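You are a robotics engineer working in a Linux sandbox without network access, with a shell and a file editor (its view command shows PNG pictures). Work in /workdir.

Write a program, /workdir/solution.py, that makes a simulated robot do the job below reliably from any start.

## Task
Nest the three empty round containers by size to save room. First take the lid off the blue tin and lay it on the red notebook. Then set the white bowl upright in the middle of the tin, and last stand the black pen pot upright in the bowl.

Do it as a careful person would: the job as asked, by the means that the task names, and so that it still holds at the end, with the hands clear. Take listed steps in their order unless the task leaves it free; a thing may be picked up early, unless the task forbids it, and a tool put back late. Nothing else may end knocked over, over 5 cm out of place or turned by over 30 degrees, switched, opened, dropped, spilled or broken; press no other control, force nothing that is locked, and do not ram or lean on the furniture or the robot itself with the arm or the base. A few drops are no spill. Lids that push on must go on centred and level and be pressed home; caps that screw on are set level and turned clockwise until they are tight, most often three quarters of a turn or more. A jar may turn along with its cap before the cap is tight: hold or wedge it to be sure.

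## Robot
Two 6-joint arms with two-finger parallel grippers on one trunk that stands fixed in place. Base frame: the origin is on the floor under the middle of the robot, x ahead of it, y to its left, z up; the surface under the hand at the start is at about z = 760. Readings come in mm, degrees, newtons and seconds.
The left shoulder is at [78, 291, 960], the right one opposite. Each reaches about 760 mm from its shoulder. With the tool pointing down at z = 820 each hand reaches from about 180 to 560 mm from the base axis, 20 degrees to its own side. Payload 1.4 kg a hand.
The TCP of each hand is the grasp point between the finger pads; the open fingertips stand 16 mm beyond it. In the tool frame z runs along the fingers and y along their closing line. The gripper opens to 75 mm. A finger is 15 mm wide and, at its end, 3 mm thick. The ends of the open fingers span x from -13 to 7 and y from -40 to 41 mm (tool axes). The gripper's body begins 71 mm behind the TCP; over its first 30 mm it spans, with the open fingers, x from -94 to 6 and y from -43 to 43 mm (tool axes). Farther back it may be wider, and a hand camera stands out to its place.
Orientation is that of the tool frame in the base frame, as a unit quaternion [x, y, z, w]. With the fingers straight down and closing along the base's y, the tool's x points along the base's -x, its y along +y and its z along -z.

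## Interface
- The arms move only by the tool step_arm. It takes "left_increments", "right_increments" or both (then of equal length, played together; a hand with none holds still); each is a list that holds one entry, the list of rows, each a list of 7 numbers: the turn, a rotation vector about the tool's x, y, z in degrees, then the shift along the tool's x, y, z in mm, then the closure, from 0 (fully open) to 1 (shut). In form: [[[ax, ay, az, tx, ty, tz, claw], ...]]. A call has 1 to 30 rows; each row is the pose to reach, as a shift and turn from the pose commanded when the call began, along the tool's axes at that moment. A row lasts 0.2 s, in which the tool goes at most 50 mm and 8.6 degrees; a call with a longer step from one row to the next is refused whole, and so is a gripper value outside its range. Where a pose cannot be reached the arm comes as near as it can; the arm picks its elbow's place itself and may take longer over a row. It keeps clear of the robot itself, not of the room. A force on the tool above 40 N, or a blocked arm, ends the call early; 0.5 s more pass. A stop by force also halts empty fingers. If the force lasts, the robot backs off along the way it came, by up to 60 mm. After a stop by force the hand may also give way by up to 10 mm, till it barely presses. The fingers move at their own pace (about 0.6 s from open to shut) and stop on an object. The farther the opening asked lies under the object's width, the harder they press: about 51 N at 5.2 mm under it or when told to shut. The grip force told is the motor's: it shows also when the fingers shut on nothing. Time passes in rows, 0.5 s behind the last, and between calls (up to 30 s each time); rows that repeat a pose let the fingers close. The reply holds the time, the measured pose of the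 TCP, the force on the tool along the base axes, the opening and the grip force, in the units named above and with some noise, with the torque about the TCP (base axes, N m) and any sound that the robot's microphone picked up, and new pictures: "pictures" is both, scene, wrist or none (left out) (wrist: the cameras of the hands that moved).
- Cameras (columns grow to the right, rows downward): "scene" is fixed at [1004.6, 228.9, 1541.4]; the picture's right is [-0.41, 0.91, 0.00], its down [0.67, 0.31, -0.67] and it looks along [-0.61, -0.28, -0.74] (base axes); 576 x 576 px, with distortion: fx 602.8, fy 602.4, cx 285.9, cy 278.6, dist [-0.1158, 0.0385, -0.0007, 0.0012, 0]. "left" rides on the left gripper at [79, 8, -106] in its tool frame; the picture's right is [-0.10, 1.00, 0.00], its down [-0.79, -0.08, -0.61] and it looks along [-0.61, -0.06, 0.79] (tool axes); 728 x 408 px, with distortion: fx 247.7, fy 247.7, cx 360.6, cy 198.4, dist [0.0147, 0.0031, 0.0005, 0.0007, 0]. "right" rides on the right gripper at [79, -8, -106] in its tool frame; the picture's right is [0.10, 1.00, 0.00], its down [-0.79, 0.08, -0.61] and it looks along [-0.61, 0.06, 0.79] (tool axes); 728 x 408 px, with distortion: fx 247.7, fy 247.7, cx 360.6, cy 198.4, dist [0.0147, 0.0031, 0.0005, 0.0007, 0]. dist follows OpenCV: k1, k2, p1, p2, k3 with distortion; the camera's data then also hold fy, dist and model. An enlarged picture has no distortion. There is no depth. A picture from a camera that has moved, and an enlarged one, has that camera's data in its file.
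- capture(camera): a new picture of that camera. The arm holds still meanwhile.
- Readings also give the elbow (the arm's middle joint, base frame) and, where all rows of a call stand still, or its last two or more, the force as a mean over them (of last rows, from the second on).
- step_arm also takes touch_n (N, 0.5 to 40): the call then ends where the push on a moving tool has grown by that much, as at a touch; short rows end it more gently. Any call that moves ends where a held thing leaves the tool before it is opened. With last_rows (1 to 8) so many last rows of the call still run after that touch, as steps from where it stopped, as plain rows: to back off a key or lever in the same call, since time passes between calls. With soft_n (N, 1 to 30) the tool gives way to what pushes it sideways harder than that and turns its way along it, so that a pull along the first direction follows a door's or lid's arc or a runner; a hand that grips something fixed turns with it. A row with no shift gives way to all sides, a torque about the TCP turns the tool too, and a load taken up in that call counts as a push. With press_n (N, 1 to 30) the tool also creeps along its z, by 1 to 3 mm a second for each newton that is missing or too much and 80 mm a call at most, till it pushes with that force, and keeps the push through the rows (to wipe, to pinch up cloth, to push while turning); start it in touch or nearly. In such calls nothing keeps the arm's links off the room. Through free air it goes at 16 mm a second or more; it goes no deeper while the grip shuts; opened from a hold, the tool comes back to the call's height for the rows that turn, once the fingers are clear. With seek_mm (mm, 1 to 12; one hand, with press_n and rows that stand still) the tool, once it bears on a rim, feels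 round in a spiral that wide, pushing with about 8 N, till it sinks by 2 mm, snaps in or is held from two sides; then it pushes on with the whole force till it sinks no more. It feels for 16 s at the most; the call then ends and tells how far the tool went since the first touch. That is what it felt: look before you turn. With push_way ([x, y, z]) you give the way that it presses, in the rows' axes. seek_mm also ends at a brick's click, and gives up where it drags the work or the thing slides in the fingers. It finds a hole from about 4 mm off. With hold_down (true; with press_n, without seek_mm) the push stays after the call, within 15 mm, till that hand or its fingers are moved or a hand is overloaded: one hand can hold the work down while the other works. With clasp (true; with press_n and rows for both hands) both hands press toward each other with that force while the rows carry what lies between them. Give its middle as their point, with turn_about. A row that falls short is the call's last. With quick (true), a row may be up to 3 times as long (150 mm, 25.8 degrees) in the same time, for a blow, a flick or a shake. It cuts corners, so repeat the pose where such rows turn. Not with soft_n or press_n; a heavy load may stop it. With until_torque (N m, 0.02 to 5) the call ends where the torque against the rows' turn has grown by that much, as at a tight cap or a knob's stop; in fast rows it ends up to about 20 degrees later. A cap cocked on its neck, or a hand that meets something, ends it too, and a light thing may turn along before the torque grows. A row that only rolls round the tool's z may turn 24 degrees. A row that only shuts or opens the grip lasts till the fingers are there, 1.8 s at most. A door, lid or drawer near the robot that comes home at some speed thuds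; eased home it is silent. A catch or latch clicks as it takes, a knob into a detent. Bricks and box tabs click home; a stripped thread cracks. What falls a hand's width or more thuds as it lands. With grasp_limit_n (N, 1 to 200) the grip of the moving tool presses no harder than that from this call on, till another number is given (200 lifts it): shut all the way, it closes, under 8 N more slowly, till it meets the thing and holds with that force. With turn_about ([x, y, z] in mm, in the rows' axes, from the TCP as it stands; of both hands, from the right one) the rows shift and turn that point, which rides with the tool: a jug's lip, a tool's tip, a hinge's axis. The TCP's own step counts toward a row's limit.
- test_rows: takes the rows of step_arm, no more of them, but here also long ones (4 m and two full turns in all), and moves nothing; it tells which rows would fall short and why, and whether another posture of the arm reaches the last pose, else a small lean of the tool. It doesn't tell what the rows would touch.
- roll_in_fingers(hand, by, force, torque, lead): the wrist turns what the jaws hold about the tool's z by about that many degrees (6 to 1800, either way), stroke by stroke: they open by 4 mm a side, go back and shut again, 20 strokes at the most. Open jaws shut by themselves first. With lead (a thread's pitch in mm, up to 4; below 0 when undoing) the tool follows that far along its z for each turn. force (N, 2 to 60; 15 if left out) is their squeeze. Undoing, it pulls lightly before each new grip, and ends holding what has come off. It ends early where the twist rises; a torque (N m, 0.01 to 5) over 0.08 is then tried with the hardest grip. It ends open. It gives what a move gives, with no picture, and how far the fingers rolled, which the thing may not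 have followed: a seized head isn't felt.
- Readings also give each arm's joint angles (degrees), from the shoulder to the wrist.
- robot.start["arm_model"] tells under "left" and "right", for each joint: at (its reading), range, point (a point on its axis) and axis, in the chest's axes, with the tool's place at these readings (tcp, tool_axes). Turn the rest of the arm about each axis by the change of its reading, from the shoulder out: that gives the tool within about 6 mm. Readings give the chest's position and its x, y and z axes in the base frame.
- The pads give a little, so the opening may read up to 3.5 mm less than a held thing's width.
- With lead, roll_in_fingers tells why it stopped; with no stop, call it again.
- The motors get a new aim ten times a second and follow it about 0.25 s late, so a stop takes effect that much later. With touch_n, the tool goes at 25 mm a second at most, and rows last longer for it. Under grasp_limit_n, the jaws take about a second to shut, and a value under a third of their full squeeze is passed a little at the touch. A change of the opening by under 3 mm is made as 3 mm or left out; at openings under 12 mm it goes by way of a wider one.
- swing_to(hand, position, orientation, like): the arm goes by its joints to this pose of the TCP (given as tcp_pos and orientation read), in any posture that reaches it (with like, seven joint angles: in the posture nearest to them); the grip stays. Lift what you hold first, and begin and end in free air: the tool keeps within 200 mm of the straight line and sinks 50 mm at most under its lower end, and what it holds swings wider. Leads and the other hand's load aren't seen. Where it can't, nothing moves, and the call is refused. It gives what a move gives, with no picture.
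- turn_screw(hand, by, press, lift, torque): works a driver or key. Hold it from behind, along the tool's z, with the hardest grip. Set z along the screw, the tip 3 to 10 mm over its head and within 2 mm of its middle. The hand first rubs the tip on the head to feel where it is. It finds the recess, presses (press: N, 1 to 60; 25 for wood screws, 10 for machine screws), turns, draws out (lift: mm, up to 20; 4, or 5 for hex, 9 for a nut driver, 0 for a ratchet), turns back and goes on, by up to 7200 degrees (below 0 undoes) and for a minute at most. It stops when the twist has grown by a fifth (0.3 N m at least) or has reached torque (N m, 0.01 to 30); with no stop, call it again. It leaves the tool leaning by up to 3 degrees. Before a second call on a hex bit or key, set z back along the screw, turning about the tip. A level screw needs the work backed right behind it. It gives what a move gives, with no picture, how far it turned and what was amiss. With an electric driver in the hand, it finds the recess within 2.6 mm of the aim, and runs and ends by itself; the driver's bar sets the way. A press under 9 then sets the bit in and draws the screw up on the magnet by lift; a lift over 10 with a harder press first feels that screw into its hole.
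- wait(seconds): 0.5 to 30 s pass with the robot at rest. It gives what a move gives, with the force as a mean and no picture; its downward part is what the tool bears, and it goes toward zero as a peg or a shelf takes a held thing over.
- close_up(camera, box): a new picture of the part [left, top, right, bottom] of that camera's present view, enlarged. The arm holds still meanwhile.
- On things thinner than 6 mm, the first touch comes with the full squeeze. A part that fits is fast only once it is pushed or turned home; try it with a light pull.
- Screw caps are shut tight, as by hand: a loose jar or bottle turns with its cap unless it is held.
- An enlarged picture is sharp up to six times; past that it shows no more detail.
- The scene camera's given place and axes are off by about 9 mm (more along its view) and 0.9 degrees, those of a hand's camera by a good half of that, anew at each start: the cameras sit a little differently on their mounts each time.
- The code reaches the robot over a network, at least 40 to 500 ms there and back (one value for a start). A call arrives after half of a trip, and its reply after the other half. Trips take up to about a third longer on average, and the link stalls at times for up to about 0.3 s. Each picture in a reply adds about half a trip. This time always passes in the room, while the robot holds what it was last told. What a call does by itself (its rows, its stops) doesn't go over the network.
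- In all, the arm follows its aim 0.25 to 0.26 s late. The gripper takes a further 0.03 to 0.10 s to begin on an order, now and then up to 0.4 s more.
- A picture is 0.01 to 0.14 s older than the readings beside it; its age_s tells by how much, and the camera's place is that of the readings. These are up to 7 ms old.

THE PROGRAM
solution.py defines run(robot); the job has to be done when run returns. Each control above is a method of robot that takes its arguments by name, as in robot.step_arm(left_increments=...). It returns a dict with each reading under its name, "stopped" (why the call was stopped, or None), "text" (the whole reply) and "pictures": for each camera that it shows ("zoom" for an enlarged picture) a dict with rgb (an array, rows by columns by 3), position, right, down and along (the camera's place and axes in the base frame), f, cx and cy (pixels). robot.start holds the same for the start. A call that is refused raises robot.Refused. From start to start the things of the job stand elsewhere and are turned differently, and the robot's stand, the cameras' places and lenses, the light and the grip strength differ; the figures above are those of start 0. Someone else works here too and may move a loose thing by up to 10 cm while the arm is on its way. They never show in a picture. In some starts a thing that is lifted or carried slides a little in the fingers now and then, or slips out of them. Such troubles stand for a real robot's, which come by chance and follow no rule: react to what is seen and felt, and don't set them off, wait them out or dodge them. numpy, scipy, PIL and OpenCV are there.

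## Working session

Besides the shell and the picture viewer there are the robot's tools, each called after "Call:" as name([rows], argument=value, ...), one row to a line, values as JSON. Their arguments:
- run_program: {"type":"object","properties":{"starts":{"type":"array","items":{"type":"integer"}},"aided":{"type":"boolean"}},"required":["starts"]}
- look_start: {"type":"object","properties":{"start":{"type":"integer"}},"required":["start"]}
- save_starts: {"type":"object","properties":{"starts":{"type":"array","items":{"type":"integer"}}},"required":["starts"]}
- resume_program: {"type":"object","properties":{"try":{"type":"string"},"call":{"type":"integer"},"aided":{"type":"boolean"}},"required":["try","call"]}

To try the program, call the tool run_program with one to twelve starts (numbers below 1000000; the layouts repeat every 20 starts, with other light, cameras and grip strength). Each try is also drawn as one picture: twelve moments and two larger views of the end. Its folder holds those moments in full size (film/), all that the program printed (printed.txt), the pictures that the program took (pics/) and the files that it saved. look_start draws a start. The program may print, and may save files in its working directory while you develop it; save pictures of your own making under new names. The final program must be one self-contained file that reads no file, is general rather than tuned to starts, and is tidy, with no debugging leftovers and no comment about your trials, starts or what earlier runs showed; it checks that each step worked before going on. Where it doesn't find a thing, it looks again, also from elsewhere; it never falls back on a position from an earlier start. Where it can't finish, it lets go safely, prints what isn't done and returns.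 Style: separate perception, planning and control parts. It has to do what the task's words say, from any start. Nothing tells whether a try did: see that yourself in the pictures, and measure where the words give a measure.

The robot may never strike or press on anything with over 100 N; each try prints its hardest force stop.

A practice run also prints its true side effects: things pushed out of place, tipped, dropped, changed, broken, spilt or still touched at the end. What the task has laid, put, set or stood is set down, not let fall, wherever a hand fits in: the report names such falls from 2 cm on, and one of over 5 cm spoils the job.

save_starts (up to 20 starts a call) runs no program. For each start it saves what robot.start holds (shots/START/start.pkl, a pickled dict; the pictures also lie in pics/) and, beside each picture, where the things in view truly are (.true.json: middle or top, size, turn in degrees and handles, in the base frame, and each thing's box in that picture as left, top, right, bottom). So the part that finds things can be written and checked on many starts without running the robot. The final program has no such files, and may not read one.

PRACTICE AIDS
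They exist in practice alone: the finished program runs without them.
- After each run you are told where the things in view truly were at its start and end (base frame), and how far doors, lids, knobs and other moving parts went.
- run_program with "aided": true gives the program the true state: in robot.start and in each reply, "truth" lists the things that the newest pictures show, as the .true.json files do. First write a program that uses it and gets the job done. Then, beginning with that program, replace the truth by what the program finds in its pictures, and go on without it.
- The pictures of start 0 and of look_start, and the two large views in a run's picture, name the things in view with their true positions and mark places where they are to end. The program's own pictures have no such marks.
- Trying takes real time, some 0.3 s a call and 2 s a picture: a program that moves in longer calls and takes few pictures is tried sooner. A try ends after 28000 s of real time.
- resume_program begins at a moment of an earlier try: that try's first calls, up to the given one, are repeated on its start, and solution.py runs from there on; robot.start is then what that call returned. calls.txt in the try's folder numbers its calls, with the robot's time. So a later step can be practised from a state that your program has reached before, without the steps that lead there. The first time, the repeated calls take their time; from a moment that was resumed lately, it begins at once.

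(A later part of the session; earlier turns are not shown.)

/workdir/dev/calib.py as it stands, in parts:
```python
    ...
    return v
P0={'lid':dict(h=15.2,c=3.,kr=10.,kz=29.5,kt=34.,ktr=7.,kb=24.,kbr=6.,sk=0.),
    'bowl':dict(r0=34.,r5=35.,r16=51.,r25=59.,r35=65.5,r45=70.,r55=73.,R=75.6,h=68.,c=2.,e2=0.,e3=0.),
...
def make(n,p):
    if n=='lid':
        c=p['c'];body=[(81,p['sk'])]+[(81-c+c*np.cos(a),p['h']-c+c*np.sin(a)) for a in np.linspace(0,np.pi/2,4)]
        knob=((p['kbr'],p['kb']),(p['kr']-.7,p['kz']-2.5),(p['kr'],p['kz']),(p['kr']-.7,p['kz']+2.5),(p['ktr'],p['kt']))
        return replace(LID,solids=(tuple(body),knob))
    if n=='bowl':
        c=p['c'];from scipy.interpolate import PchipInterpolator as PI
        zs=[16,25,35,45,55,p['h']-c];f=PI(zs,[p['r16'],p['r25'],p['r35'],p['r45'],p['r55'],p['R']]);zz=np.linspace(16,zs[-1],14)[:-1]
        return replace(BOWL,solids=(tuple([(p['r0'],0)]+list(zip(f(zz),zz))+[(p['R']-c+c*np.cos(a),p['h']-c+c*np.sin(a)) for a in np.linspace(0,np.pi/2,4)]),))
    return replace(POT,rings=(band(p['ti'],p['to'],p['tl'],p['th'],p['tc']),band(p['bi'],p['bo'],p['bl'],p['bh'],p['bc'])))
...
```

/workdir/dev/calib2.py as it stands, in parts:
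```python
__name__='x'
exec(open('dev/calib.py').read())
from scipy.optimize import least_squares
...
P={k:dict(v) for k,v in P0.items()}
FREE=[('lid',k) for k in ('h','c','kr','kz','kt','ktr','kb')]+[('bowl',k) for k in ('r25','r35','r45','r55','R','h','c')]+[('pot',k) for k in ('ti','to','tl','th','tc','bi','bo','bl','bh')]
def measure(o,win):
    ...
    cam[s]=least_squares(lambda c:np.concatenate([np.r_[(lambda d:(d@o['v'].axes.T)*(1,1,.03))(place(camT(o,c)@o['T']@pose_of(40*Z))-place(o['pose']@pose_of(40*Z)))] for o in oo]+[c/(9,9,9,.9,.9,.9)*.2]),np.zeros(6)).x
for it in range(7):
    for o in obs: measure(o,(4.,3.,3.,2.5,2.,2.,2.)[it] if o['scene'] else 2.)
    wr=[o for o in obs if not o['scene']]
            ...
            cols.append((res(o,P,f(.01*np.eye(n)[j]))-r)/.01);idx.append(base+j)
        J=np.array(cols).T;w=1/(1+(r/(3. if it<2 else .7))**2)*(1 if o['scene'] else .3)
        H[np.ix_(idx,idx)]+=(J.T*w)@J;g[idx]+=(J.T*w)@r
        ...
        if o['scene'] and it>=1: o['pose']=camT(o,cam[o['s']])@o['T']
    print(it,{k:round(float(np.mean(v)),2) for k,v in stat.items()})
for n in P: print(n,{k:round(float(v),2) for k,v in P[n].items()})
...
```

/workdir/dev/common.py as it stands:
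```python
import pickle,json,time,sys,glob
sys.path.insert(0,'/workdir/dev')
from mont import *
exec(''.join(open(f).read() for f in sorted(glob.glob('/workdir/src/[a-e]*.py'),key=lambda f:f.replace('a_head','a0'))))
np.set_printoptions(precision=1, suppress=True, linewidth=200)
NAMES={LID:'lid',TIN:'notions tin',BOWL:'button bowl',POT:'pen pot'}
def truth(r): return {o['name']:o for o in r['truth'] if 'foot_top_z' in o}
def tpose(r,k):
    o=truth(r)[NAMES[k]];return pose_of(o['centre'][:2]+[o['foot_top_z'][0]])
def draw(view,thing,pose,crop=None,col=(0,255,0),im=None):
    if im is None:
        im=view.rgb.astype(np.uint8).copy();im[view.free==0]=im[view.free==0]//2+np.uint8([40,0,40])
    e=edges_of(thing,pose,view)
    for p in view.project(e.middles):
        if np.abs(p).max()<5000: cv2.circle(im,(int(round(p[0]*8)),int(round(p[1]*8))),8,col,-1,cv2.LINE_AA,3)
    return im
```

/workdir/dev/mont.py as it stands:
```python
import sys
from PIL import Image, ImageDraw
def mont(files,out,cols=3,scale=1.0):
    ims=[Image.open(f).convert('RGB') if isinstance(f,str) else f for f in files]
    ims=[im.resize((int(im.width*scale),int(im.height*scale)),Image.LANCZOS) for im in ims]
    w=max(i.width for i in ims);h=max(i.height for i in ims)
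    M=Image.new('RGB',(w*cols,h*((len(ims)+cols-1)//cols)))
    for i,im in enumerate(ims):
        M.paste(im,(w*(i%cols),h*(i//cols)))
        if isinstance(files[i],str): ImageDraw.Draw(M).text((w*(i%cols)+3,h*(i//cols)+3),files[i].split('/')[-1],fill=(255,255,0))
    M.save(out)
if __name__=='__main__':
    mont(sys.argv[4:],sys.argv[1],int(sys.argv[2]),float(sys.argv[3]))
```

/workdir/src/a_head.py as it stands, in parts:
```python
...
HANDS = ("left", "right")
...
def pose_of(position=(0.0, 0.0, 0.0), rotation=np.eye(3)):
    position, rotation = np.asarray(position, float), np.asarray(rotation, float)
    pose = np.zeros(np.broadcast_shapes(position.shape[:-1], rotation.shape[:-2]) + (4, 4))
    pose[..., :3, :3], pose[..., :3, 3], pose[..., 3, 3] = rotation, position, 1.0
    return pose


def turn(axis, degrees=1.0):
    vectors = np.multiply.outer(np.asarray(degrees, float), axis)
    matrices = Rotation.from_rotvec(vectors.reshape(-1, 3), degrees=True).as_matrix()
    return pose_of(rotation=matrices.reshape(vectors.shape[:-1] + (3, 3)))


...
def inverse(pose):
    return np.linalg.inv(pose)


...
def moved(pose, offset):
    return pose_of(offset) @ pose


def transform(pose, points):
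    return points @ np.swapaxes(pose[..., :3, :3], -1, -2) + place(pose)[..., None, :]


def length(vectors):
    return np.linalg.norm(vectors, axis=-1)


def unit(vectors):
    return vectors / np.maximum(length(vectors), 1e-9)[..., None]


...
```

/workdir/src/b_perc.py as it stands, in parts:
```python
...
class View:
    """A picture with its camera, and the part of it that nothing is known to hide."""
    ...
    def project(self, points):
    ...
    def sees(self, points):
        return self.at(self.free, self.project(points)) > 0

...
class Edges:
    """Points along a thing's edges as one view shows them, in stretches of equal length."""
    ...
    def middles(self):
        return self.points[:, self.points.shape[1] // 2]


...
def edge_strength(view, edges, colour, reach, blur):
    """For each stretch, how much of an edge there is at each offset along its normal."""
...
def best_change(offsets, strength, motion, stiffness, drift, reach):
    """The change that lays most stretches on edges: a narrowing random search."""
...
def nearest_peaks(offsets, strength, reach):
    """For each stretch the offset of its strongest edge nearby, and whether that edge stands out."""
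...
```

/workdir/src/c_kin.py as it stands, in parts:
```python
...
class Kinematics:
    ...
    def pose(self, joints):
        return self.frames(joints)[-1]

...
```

View /workdir/dev/a.png

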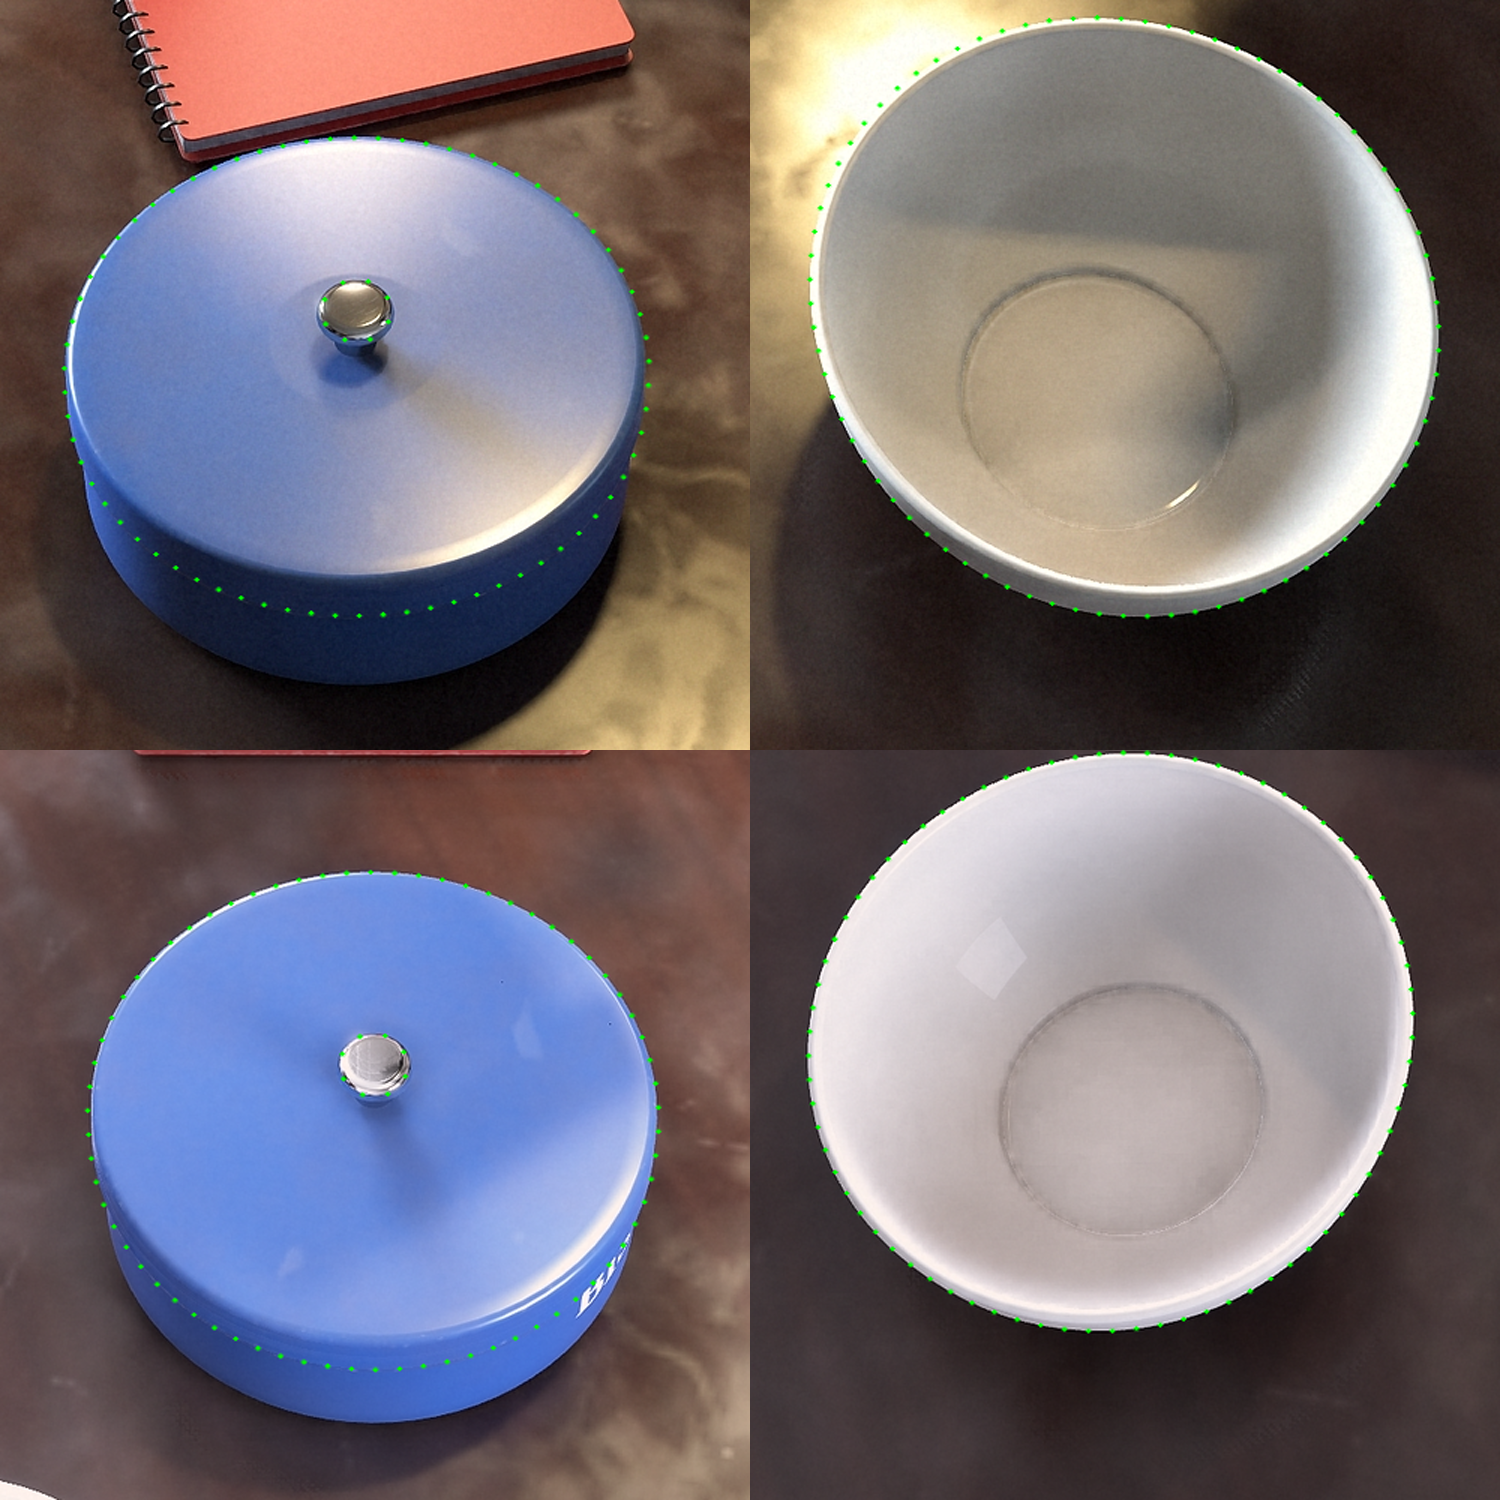

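```bash
cd /workdir; python3 - <<'E'
s=open('dev/calib.py').read()
s=s.replace("P0={'lid':dict(h=15.2,","P0={'lid':dict(R=80.,tr=77.5,tc=1.,h=15.2,")
s=s.replace("body=[(81,p['sk'])]+[(81-c+c*np.cos(a)","body=[(p['tr']-p['tc'],-36),(p['tr'],-36+p['tc']),(p['R'],p['sk'])]+[(p['R']-c+c*np.cos(a)")
open('dev/calib.py','w').write(s)
s=open('dev/calib2.py').read()
s=s.replace("('h','c','kr','kz','kt','ktr','kb')","('R','tr','tc','h','c','kr','kz','kt','ktr','kb')").replace("'bi','bo','bl','bh'","'bi','bo','bh'")
s=s.replace("range(7)","range(14)").replace("(4.,3.,3.,2.5,2.,2.,2.)[it]","(5.,5.,4.,4.,3.,3.,2.5,2.)[min(it,7)]").replace("it<2 else","it<4 else")
s=s.replace("    print(it,","    if it%4==1: print(it,")
open('dev/calib2.py','w').write(s)
E
python3 dev/calib.py >/dev/null; time python3 dev/calib2.py
```

```text
1 {('lid', True): 0.51, ('bowl', True): 0.99, ('pot', True): 1.2, ('lid', False): 0.16, ('bowl', False): 0.3, ('pot', False): 0.41}
5 {('lid', True): 0.32, ('bowl', True): 0.37, ('pot', True): 0.6, ('lid', False): 0.11, ('bowl', False): 0.07, ('pot', False): 0.41}
9 {('lid', True): 0.27, ('bowl', True): 0.36, ('pot', True): 0.45, ('lid', False): 0.11, ('bowl', False): 0.07, ('pot', False): 0.37}
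13 {('lid', True): 0.26, ('bowl', True): 0.36, ('pot', True): 0.44, ('lid', False): 0.11, ('bowl', False): 0.07, ('pot', False): 0.37}
lid {'R': 80.25, 'tr': 77.87, 'tc': 1.04, 'h': 16.12, 'c': 3.89, 'kr': 9.47, 'kz': 30.51, 'kt': 34.0, 'ktr': 7.0, 'kb': 25.93, 'kbr': 6.0, 'sk': 0.0}
bowl {'r0': 34.0, 'r5': 35.0, 'r16': 51.0, 'r25': 58.36, 'r35': 65.26, 'r45': 70.09, 'r55': 73.12, 'R': 74.99, 'h': 66.65, 'c': 0.31, 'e2': 0.0, 'e3': 0.0}
pot {'ti': 37.95, 'to': 40.92, 'tl': 89.77, 'th': 96.51, 'tc': 0.34, 'bi': 39.62, 'bo': 41.17, 'bl': 0.0, 'bh': 6.08, 'bc': 0.8}
0 [ 3.7 10.5 15.6 -0.9 -0.1  0.3]
1 [16.4  6.4 15.9 -0.2 -1.1  0.2]
2 [  2.2 -11.3   8.1  -0.4   0.4  -0.5]
4 [-0.3 -0.7  8.2  0.3 -0.3 -0.3]
5 [ 4.5 -1.9  6.1  0.6  0.1 -0.6]
7 [  8.3 -11.4  -6.5  -0.2   0.7  -0.9]
10 [-1.2 -4.4 11.5 -0.7 -0.5 -0.2]
11 [11.2  1.7 15.6 -0.7 -0.5  0.8]
14 [-4.   1.   6.2  0.1 -0.   0.2]
18 [ -9.4 -17.7 -20.9   0.3   0.9   0.3]
19 [-0.9  1.  -7.2  0.5  0.7  0.3]
0 lid -135.0 [-0.1 -0.   0.3] [-0.1 -0.1] 0.99
0 bowl 34.0 [-0.   0.3  0.6] [0.5 0.5] 0.97
0 pot -43.0 [-0.  -0.   0.2] [ 0.1 -0.1] 0.78
1 lid -90.0 [-0.1  0.1  0.6] [-0.1 -0. ] 0.95
1 bowl 8.0 [0.2 0.  0.6] [ 0.3 -0.1] 0.96
1 pot -5.0 [-0.   0.2  0.6] [-0.1 -0.1] 0.81
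2 lid -135.0 [ 0.3 -0.2 -1. ] [-0.2 -0.1] 1.00
2 bowl -101.0 [-1.  -0.7 -2.7] [-0.7 -0.3] 1.00
2 pot -144.0 [-0.1 -0.3 -1.3] [-0.4  0. ] 0.80
4 lid -135.0 [-0.1  0.2  1.3] [0.  0.1] 0.95
4 bowl -158.0 [1.  0.1 1.5] [-0.   0.7] 0.88
4 pot 138.0 [0.3 0.4 1.8] [-0.1  0. ] 0.89
5 lid -135.0 [ 0.1 -0.1 -0.8] [-0.1 -0.2] 0.99
5 bowl -103.0 [0.2 0.7 1.9] [-0.8  1. ] 0.91
5 pot 27.0 [ 0.  -0.1 -0.2] [ 0.  -0.2] 0.75
7 lid -135.0 [ 0.2 -0.1  1. ] [ 0.1 -0.2] 1.00
7 bowl 48.0 [ 0.1 -0.5 -1.6] [ 0.8 -0.1] 1.00
7 pot -51.0 [ 0.3  0.  -0.7] [-0.1 -0.1] 0.78
10 lid -135.0 [-0.  0.  0.] [-0.1  0. ] 0.91
10 bowl 10.0 [-0.2 -0.4 -1.6] [ 0.1 -0.2] 0.91
10 pot 170.0 [-1.5  0.5  8.7] [-0.4  0.1] 0.68
11 lid -135.0 [-0.1  0.1 -0.9] [0.1 0.2] 1.00
11 bowl -127.0 [0.1 0.6 1.6] [0.5 1.2] 0.99
11 pot 28.0 [-0.5  0.1  1.3] [0.  0.2] 0.82
14 lid -135.0 [ 0.2 -0.1 -1.1] [-0.1  0.1] 0.99
14 bowl 97.0 [-1.5 -0.6 -4.2] [-0.8 -0.2] 0.95
14 pot -166.0 [-0. -0.  0.] [-0.1 -0.1] 0.70
18 lid -135.0 [0.3 0.1 1.9] [-0.  0.] 0.95
18 bowl -144.0 [-0.  -0.2 -0.4] [ 0.6 -0.2] 1.00
18 pot -1.0 [0.  0.1 0.2] [-0.3 -0.1] 0.81
19 lid -90.0 [-0.1 -0.1 -0.7] [ 0.3 -0.4] 0.98
19 bowl 50.0 [0.1 0.2 0.8] [0.5 0.7] 1.00
19 pot 67.0 [ 0.   0.  -0.3] [-0.3  0.2] 0.92
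real	0m26.967s
user	0m26.812s
sys	0m0.324s
```

```bash
cd /workdir; cat > dev/t8.py <<'E'
exec(open('dev/common.py').read())
from PIL import Image
ims=[]
for s,h in ((0,'left'),(1,'right'),(5,'left'),(7,'right')):
    ims.append(Image.open(f'shots/{s}/pics/000_{h}.png').convert('RGB'))
for s in (0,5):
    L=pickle.load(open(f'runs/004_start{s}/log.pkl','rb'))
    for t,r in L:
        if t.startswith('tips'): ims.append(Image.fromarray(r['pictures']['zoom']['rgb']))
mont(ims[:6],'dev/a.png',2)
E
python3 dev/t8.py
```

```text
(no output)
```

View /workdir/dev/a.png

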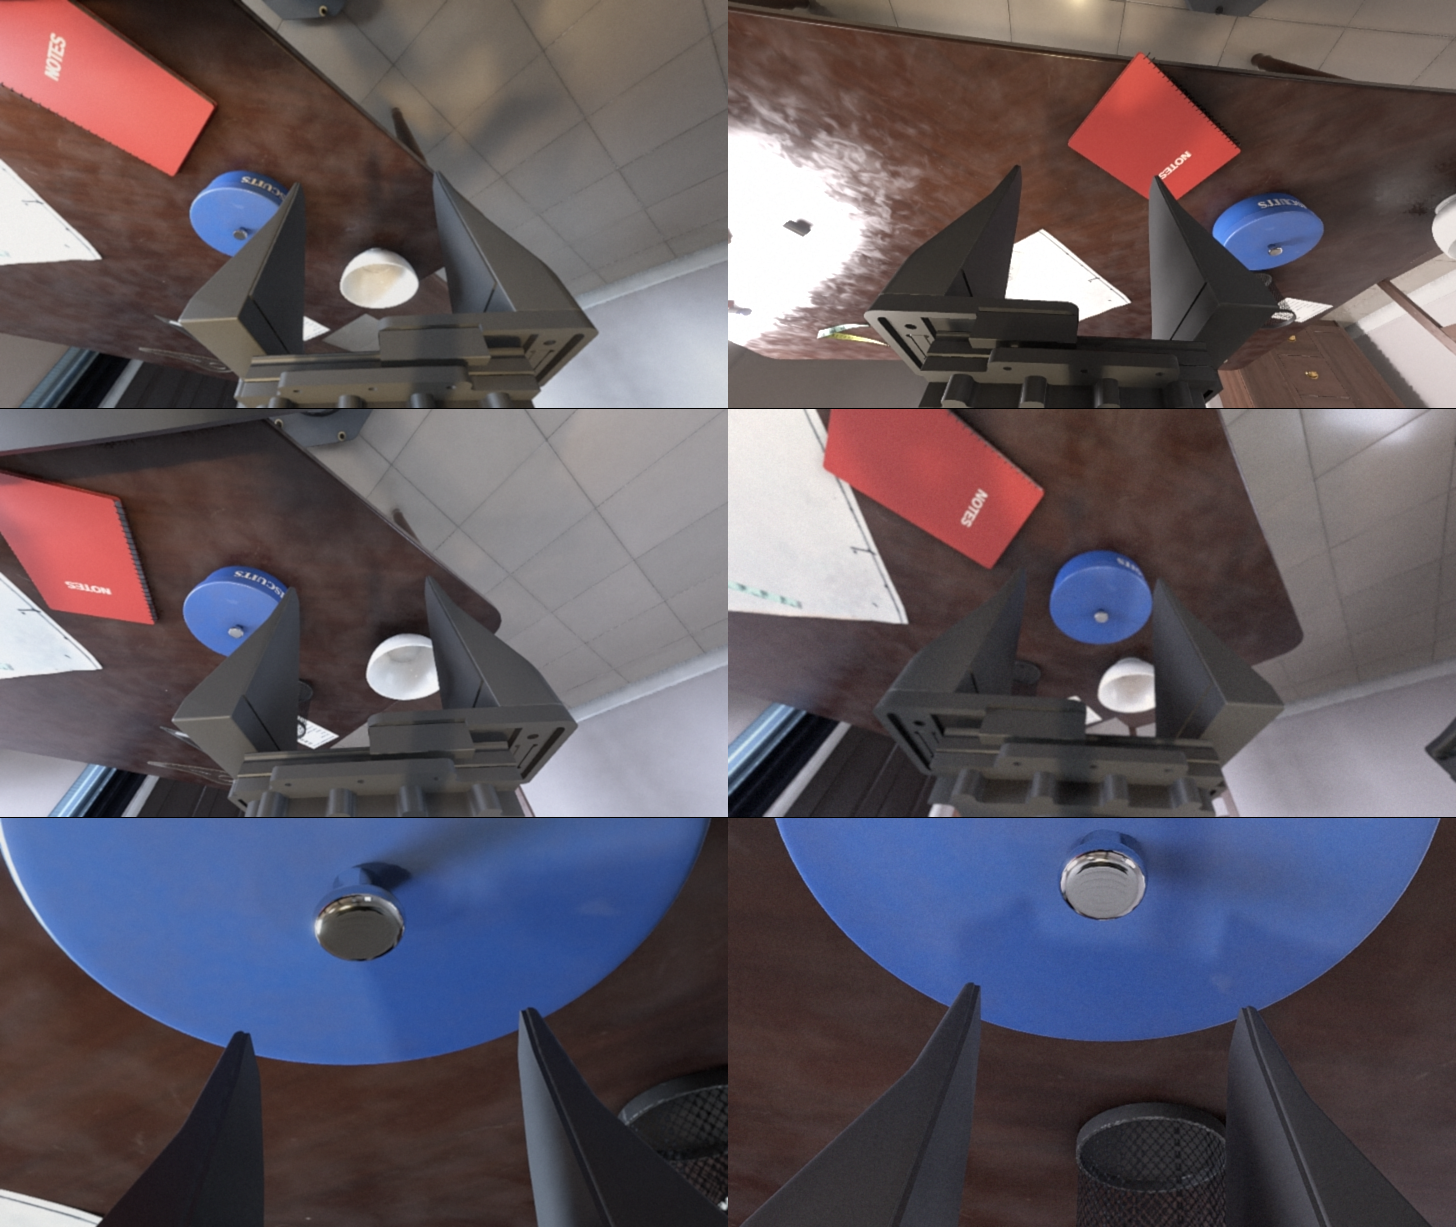

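View /workdir/start0/pics/000_scene.png

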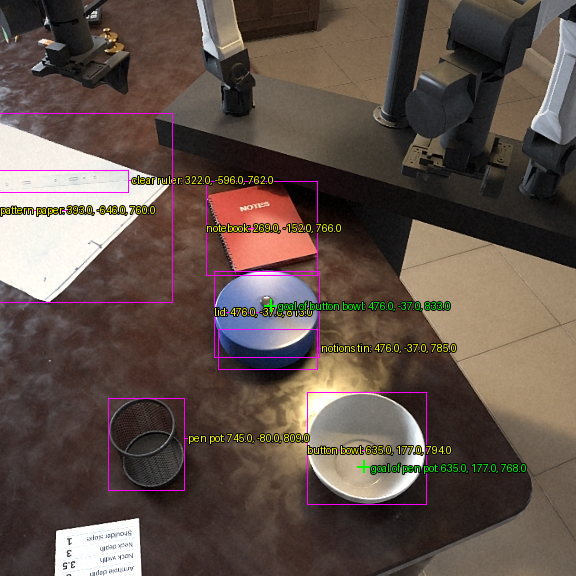

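```bash
cd /workdir; cat > dev/fing.py <<'E'
exec(open('dev/common.py').read())
from PIL import Image
def campose(pic): return pose_of(pic['position'],np.array([pic['right'],pic['down'],pic['along']]).T)
def toolpose(r,hand): return pose_of(r[hand+'_tcp_pos'],Rotation.from_quat(r[hand+'_orientation']).as_matrix())
fo=[]
def add(pic,T,w,key):
    C=inverse(T)@campose(pic);p=dict(pic);p['position']=C[:3,3];p['right'],p['down'],p['along']=C[:3,:3].T
    fo.append(dict(pic=p,w=w,key=key,zoom='dist' not in pic))
for f in sorted(glob.glob('runs/00[45]_start*/log.pkl')):
    L=pickle.load(open(f,'rb'));st=L[0][1];s=int(f.split('start')[1].split('/')[0]);hand=None
    for t,r in L:
        if t.startswith('w '): hand=[h for h in HANDS if h in r['pictures']][0]
        if t.startswith('tips'):
            pic=r['pictures']['zoom'];w={'lid':50,'button bowl':45,'pen pot':40}[t[5:]]
            add(pic,campose(pic)@inverse(campose(st['pictures'][hand]))@toolpose(st,hand),w,(s,hand))
for s in range(20):
    st=pickle.load(open(f'shots/{s}/start.pkl','rb'))
    for h in HANDS: add(st['pictures'][h],toolpose(st,h),st[h+'_gripper_width'],(s,h))
def poly(M,w,side): return np.c_[M[:,0],side*(w/2+M[:,1]),M[:,2]]
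M0=np.array([(-37,0,-20),(-22,0,-3),(-8,0,13),(-3,0,16),(6,0,16),(6,2.5,16),(7,5,2),(7,7.5,-12),(7,16,-26)],float)
if __name__=='__main__':
    ims=[]
    for o in fo[:6]:
        v=View(o['pic']);im=v.rgb.astype(np.uint8).copy();im=(255*(im/255.)**.6).astype(np.uint8)
        for side in (-1,1):
            p=v.project(poly(M0,o['w'],side));cv2.polylines(im,[np.rint(p).astype(np.int32)],False,(0,255,0),1)
            for q in p: cv2.circle(im,tuple(int(x) for x in q),3,(255,255,0),1)
        ims.append(Image.fromarray(im))
    mont(ims,'dev/a.png',2)
E
python3 dev/fing.py
```

```text
(no output)
```

View /workdir/dev/a.png

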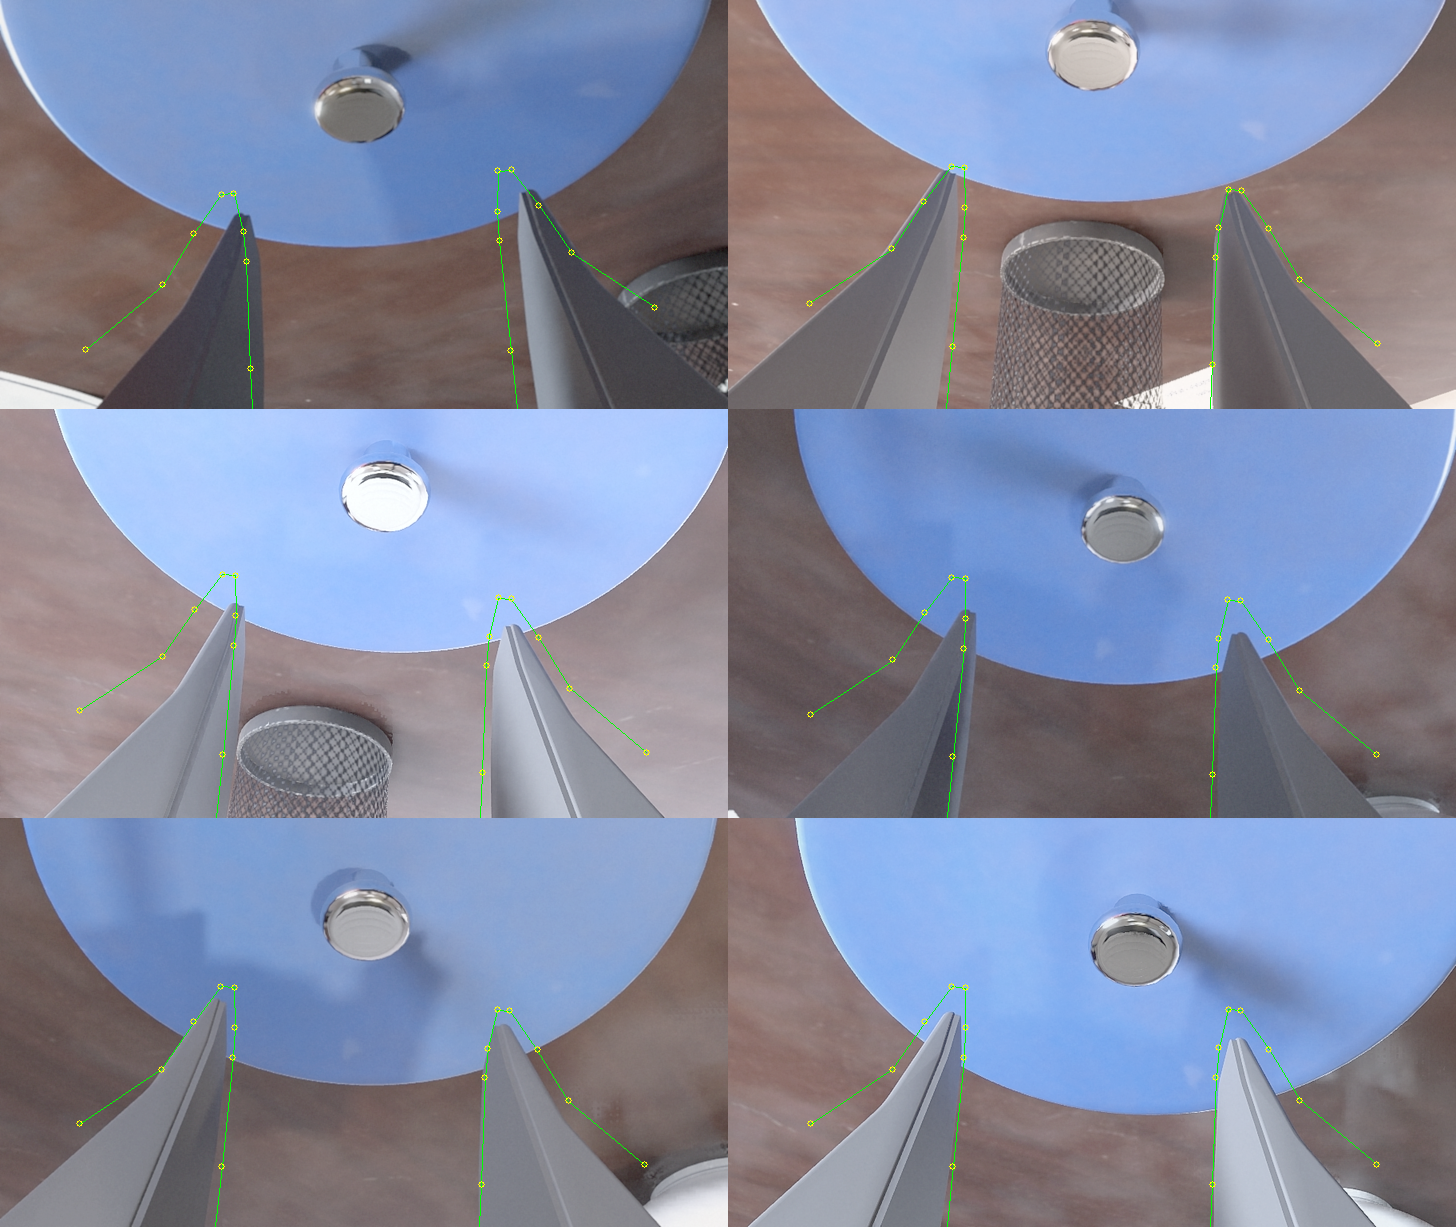

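```bash
cd /workdir; cat > dev/fing2.py <<'E'
__name__='x'
exec(open('dev/fing.py').read())
M0=np.array([(-31,0,-14),(-20,0,-1.5),(-10,0,10.5),(-6,0,14),(2.5,0,15),(2.5,1.8,15),(3,5,2),(3,7.7,-11),(3,14,-22),(3,21,-34)],float)
def fedges(M,w,pose,v,st=14):
    P=[];N=[];J=[]
    for side in (-1,1):
        c=transform(pose,poly(M,w,side));px=v.project(c)
        for j in range(len(c)-1):
            n=max(1,int(round(length(px[j+1]-px[j])/st)));t=(np.arange(9*n)+.5)/(9*n)
            P.append((c[j]+t[:,None]*(c[j+1]-c[j])).reshape(n,9,3));d=unit(px[j+1]-px[j]);N.append(np.broadcast_to(side*d[::-1]*(1,-1),(n,9,2)))
            J+=[(side,j)]*n
    P=np.vstack(P);return Edges(P,np.vstack(N),np.zeros(len(P),bool)),np.array(J)
def nud(pose,c): return moved(pose@turn(c[3:]),c[:3])
SP=np.array([3,3,3,.4,.4,.4]);K=np.diag(1/SP**2)
def motion(v,e,pose):
    h=v.project(e.middles);return np.stack([10*np.sum((v.project(transform(nud(pose,.1*s)@inverse(pose),e.middles))-h)*e.normals[:,4],-1) for s in np.eye(6)],-1)
def ffit(o,M):
    v=o['v'];c=np.zeros(6);k=1 if o['zoom'] else 1/3
    for win,blur in ((50*k,6*k+.5),(20*k,3*k+.5),(8*k+2,1.2),(4,1)):
        e,_=fedges(M,o['w'],nud(np.eye(4),c),v);e=e[v.sees(e.points).all(1)]
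        off,s=edge_strength(v,e,'grey',win,blur);c=c+best_change(off,s,motion(v,e,nud(np.eye(4),c)),K,c,win)
    return c
for o in fo: o['v']=View(o['pic'])
M=M0.copy()
for it in range(9):
    n=M.size;N=n+6*len(fo);H=np.zeros((N,N));g=np.zeros(N);sup=[]
    for i,o in enumerate(fo):
        if it in (0,2,4): o['c']=ffit(o,M)
        v=o['v'];pose=nud(np.eye(4),o['c']);e,J=fedges(M,o['w'],pose,v);ok=v.sees(e.points).all(1);e=e[ok];J=J[ok]
        off,s=edge_strength(v,e,'grey',12,1.);f,cl=nearest_peaks(off,s,(7 if it<2 else 4 if it<4 else 2.5)*(1 if o['zoom'] else .6))
        mo=motion(v,e,pose);JM=np.zeros((len(f),len(M),3));h=v.project(e.middles)
        for a in range(3):
            for q,(side,j) in enumerate(J):
                c=transform(pose,poly(M,o['w'],side));t=length(e.middles[q]-c[j])/length(c[j+1]-c[j])
                d=(v.project(e.middles[q]+.1*np.eye(3)[a]*(side if a==1 else 1))-h[q])@e.normals[q,4]*10
                JM[q,j,a]=d*(1-t);JM[q,j+1,a]=d*t
        Jac=np.c_[JM.reshape(len(f),-1),mo];w=cl/(1+(f/(3 if it<3 else 1))**2);idx=np.r_[np.arange(n),n+6*i+np.arange(6)]
        o['sup']=np.mean(cl&(abs(f)<1.3));sup.append(o['sup'])
        if it>3 and o['sup']<.5: w=w*0
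        H[np.ix_(idx,idx)]+=(Jac.T*w)@Jac;g[idx]+=(Jac.T*w)@f
        a=n+6*i;H[a:a+6,a:a+6]+=K;g[a:a+6]-=K@o['c']
    W=np.ones_like(M)/1.5**2;W[:5,1]=1/.15**2;W[4:6,2]=1/.7**2
    H[range(n),range(n)]+=W.ravel();g[:n]-=(W*(M-M0)).ravel()
    d=np.linalg.solve(H,g);M=M+d[:n].reshape(M.shape)
    for i,o in enumerate(fo): o['c']=o['c']+d[n+6*i:][:6]
    print(it,np.mean(sup).round(2),np.mean([o['c'] for o in fo],0),np.std([o['c'] for o in fo],0))
print(M.round(1).tolist())
for o in sorted(fo,key=lambda o:o['key']):
    if sum(p['key']==o['key'] for p in fo)>1: print(o['key'],int(o['w']),o['c'],round(o['sup'],2))
pickle.dump(M,open('dev/finger.pkl','wb'))
ims=[]
for o in fo[11:17]:
    v=o['v'];im=(255*(v.rgb/255.)**.6).astype(np.uint8)
    for p in v.project(fedges(M,o['w'],nud(np.eye(4),o['c']),v)[0].middles): cv2.circle(im,(int(p[0]*8),int(p[1]*8)),8,(0,255,0),-1,cv2.LINE_AA,3)
    ims.append(Image.fromarray(im))
mont(ims,'dev/a.png',2)
E
time python3 dev/fing2.py
```

```text
0 0.6 [ 0.5  0.5  0.1  0.   0.  -0. ] [3.7 2.4 4.1 0.3 0.5 0.2]
1 0.77 [ 0.6  0.4  0.5  0.   0.  -0. ] [3.7 2.4 4.1 0.3 0.4 0.2]
2 0.87 [ 0.8  0.4  0.5  0.   0.  -0. ] [3.8 2.5 4.2 0.3 0.2 0.2]
3 0.92 [ 0.8  0.4  0.3  0.   0.  -0. ] [3.8 2.5 4.2 0.3 0.1 0.2]
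4 0.93 [ 0.8  0.4  0.1  0.   0.  -0. ] [3.8 2.5 4.2 0.3 0.1 0.2]
5 0.93 [ 0.9  0.4  0.1  0.   0.  -0. ] [3.8 2.5 4.2 0.3 0.2 0.2]
6 0.94 [ 0.9  0.4 -0.   0.   0.  -0. ] [3.8 2.5 4.2 0.3 0.2 0.2]
7 0.96 [ 0.9  0.4 -0.   0.   0.  -0. ] [3.8 2.5 4.2 0.3 0.2 0.2]
8 0.98 [ 0.9  0.4 -0.   0.   0.  -0. ] [3.8 2.5 4.2 0.3 0.2 0.2]
[[-29.2, 0.5, -13.1], [-18.7, -0.1, -0.0], [-10.0, -0.1, 9.7], [-5.6, -0.1, 14.4], [4.4, 0.0, 14.8], [5.1, 2.6, 15.2], [4.9, 5.1, 2.8], [4.9, 7.7, -12.2], [4.9, 11.9, -22.3], [4.7, 17.6, -35.3]]
(0, 'left') 50 [-0.8  3.2 -3.4 -0.   0.   0.1] 0.96
(0, 'left') 45 [-0.5  3.2 -3.4 -0.2  0.4  0.1] 0.96
(0, 'left') 75 [-0.6  3.  -3.1 -0.   0.1  0. ] 0.97
(0, 'right') 40 [-0.4 -0.1  3.9 -0.2 -0.  -0. ] 0.97
(0, 'right') 75 [-0.5 -0.5  4.1  0.2 -0.  -0. ] 1.0
(1, 'left') 45 [-2.9  0.2  8.8 -0.4 -0.  -0.3] 0.92
(1, 'left') 40 [-3.2  0.2  9.1 -0.3  0.  -0.2] 0.98
(1, 'left') 75 [-2.7  0.3  8.8 -0.2  0.1  0. ] 1.0
(1, 'right') 50 [ 1.7 -1.1 -1.2  0.1  0.  -0.3] 0.96
(1, 'right') 75 [ 1.8 -1.2 -1.   0.2 -0.1 -0.2] 1.0
(2, 'left') 45 [ 7.1 -2.2 -9.3  0.3  0.1  0.1] 0.96
(2, 'left') 75 [ 7.  -2.6 -8.3  0.2  0.1 -0.1] 0.97
(2, 'right') 50 [ 1.1 -1.2 -4.1  0.4 -0.   0.4] 0.96
(2, 'right') 40 [ 1.1 -1.2 -4.6  0.5 -0.3  0.5] 1.0
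(2, 'right') 75 [ 0.9 -1.6 -3.8  0.2 -0.1 -0. ] 1.0
(4, 'right') 50 [-3.8 -2.6  5.  -0.1 -0.2 -0. ] 0.98
(4, 'right') 75 [-3.5 -2.7  4.9  0.  -0.1  0. ] 1.0
(5, 'left') 45 [ 0.7  0.1 -0.1  0.3 -0.   0.2] 1.0
(5, 'left') 75 [ 0.8 -0.1  0.2  0.1  0.   0. ] 0.96
(5, 'right') 50 [ 0.2  3.1  2.9 -0.2  0.5 -0. ] 0.91
(5, 'right') 40 [ 0.3  3.   2.7 -0.2  0.5 -0.1] 0.97
(5, 'right') 75 [ 0.1  2.8  3.1  0.1  0.1 -0. ] 0.96
(7, 'right') 50 [ 5.9  1.2  0.7 -0.1  0.1 -0.3] 1.0
(7, 'right') 45 [ 5.8  1.3  0.9  0.   0.4 -0. ] 0.99
(7, 'right') 40 [ 5.7  1.3  0.6  0.1  0.2 -0.1] 0.91
(7, 'right') 75 [ 5.8  1.1  1.3  0.2  0.  -0.1] 1.0
(10, 'right') 50 [-3.9  1.9 -0.3  0.2  0.  -0.3] 0.98
(10, 'right') 75 [-3.8  1.8 -0.1  0.1 -0.  -0.2] 0.96
(11, 'left') 45 [ 1.4 -1.1  2.1 -0.1 -0.2  0.1] 1.0
(11, 'left') 75 [ 1.7 -1.1  2.2 -0.1  0.   0.1] 1.0
(11, 'right') 50 [-5.6  2.1  0.6  0.1 -0.2  0.2] 0.98
(11, 'right') 40 [-5.6  2.   0.1  0.1 -0.   0.2] 0.98
(11, 'right') 75 [-5.5  1.8  0.6  0.2 -0.1 -0. ] 1.0
(14, 'right') 50 [ 0.4 -1.1 -2.6 -0.1 -0.3  0.2] 0.99
(14, 'right') 75 [ 0.4 -1.4 -2.2 -0.  -0.2  0.1] 1.0
(18, 'left') 45 [-2.4 -1.1  2.1  0.5  0.4 -0.1] 0.94
(18, 'left') 75 [-2.4 -1.4  1.7  0.3  0.  -0.2] 0.96
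(18, 'right') 50 [-1.4 -0.4 -4.5 -1.   0.3 -0. ] 0.94
(18, 'right') 40 [-1.4 -0.2 -4.7 -0.5  0.1  0.4] 0.94
(18, 'right') 75 [-1.3 -0.5 -4.1 -0.6 -0.   0.3] 1.0
(19, 'left') 50 [ 4.1  3.1 -4.7  0.5 -0.2 -0.1] 0.99
(19, 'left') 45 [ 4.1  3.1 -4.8  0.3 -0.1 -0.2] 1.0
(19, 'left') 40 [ 4.1  3.2 -4.7  0.5 -0.1  0.1] 1.0
(19, 'left') 75 [ 4.2  2.8 -4.5  0.3 -0.1 -0.2] 0.97
real	0m11.791s
user	0m11.523s
sys	0m0.589s
```

View /workdir/dev/a.png

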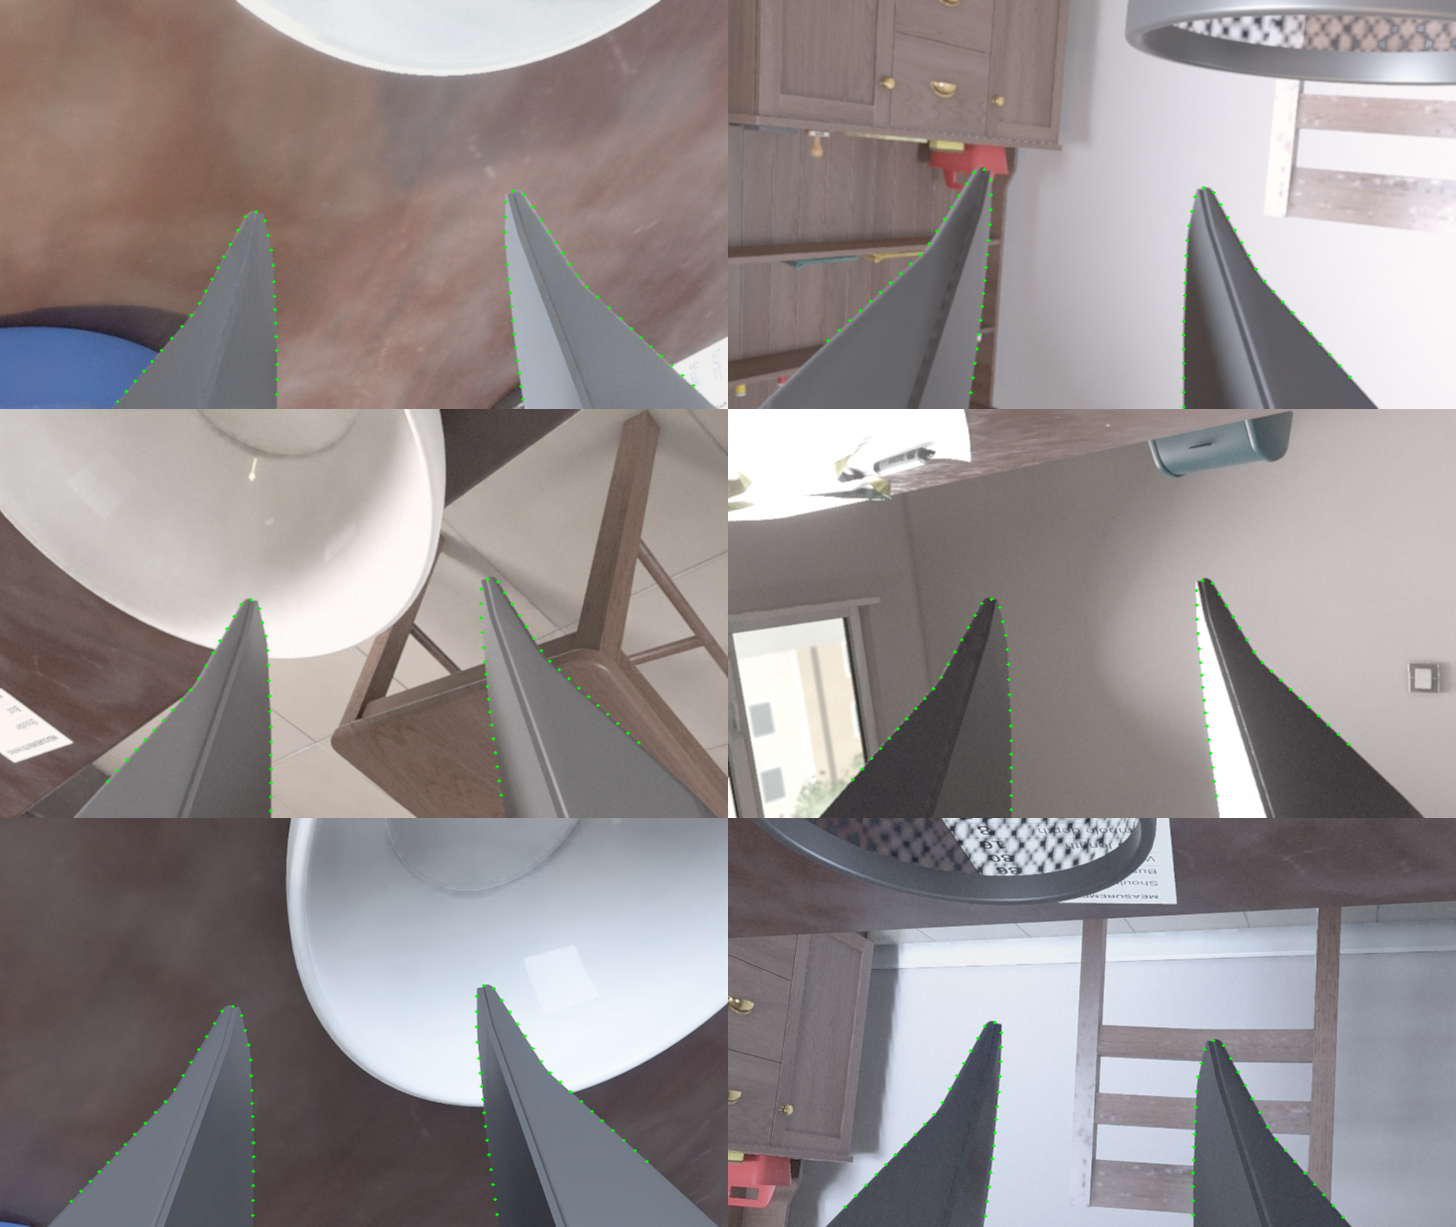

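```bash
cd /workdir; ls runs/003_start0 runs/003_start0/pics | head -40; head -20 runs/003_start0/calls.txt | cut -c1-200; df -h /workdir | tail -1; python3 - <<'E'
import pickle,numpy as np,json
for s in range(20):
    st=pickle.load(open(f'shots/{s}/start.pkl','rb'));t={o['name']:o for o in json.load(open(f'shots/{s}/pics/000_scene.true.json'))['things']}
    print(s,st['chest position'],np.round(st['pictures']['scene']['position']),[ (n[:4],[int(x) for x in t[n]['centre'][:2]]) for n in ('notions tin','button bowl','pen pot','notebook')],t['notebook']['yaw'])
E
```

```text
runs/003_start0:
calls.txt
film
film.png
log.pkl
pics
printed.txt
solution.py

runs/003_start0/pics:
000_left.json
000_left.png
000_right.json
000_right.png
000_scene.json
000_scene.png
002_zoom.json
002_zoom.png
003_zoom.json
003_zoom.png
006_zoom.json
006_zoom.png
007_zoom.json
007_zoom.png
008_left.json
008_left.png
010_zoom.json
010_zoom.png
011_zoom.json
011_zoom.png
012_zoom.json
012_zoom.png
1 3.5 s step_arm
2 3.8 s close_up
3 4.1 s close_up
4 8.2 s step_arm
5 8.4 s close_up
6 8.8 s close_up
7 13.3 s step_arm
8 13.6 s close_up
9 13.9 s close_up
10 14.3 s close_up
11 16.7 s step_arm
12 19.1 s step_arm
13 22.5 s step_arm
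14 25.2 s step_arm
15 28.0 s step_arm
16 31.0 s step_arm
17 33.5 s step_arm
18 36.3 s step_arm
19 38.6 s step_arm
20 41.6 s step_arm
/dev/vda        252G  1.8G   80G   3% /Traceback (most recent call last):
  File "<stdin>", line 4, in <module>
KeyError: 'centre'
```

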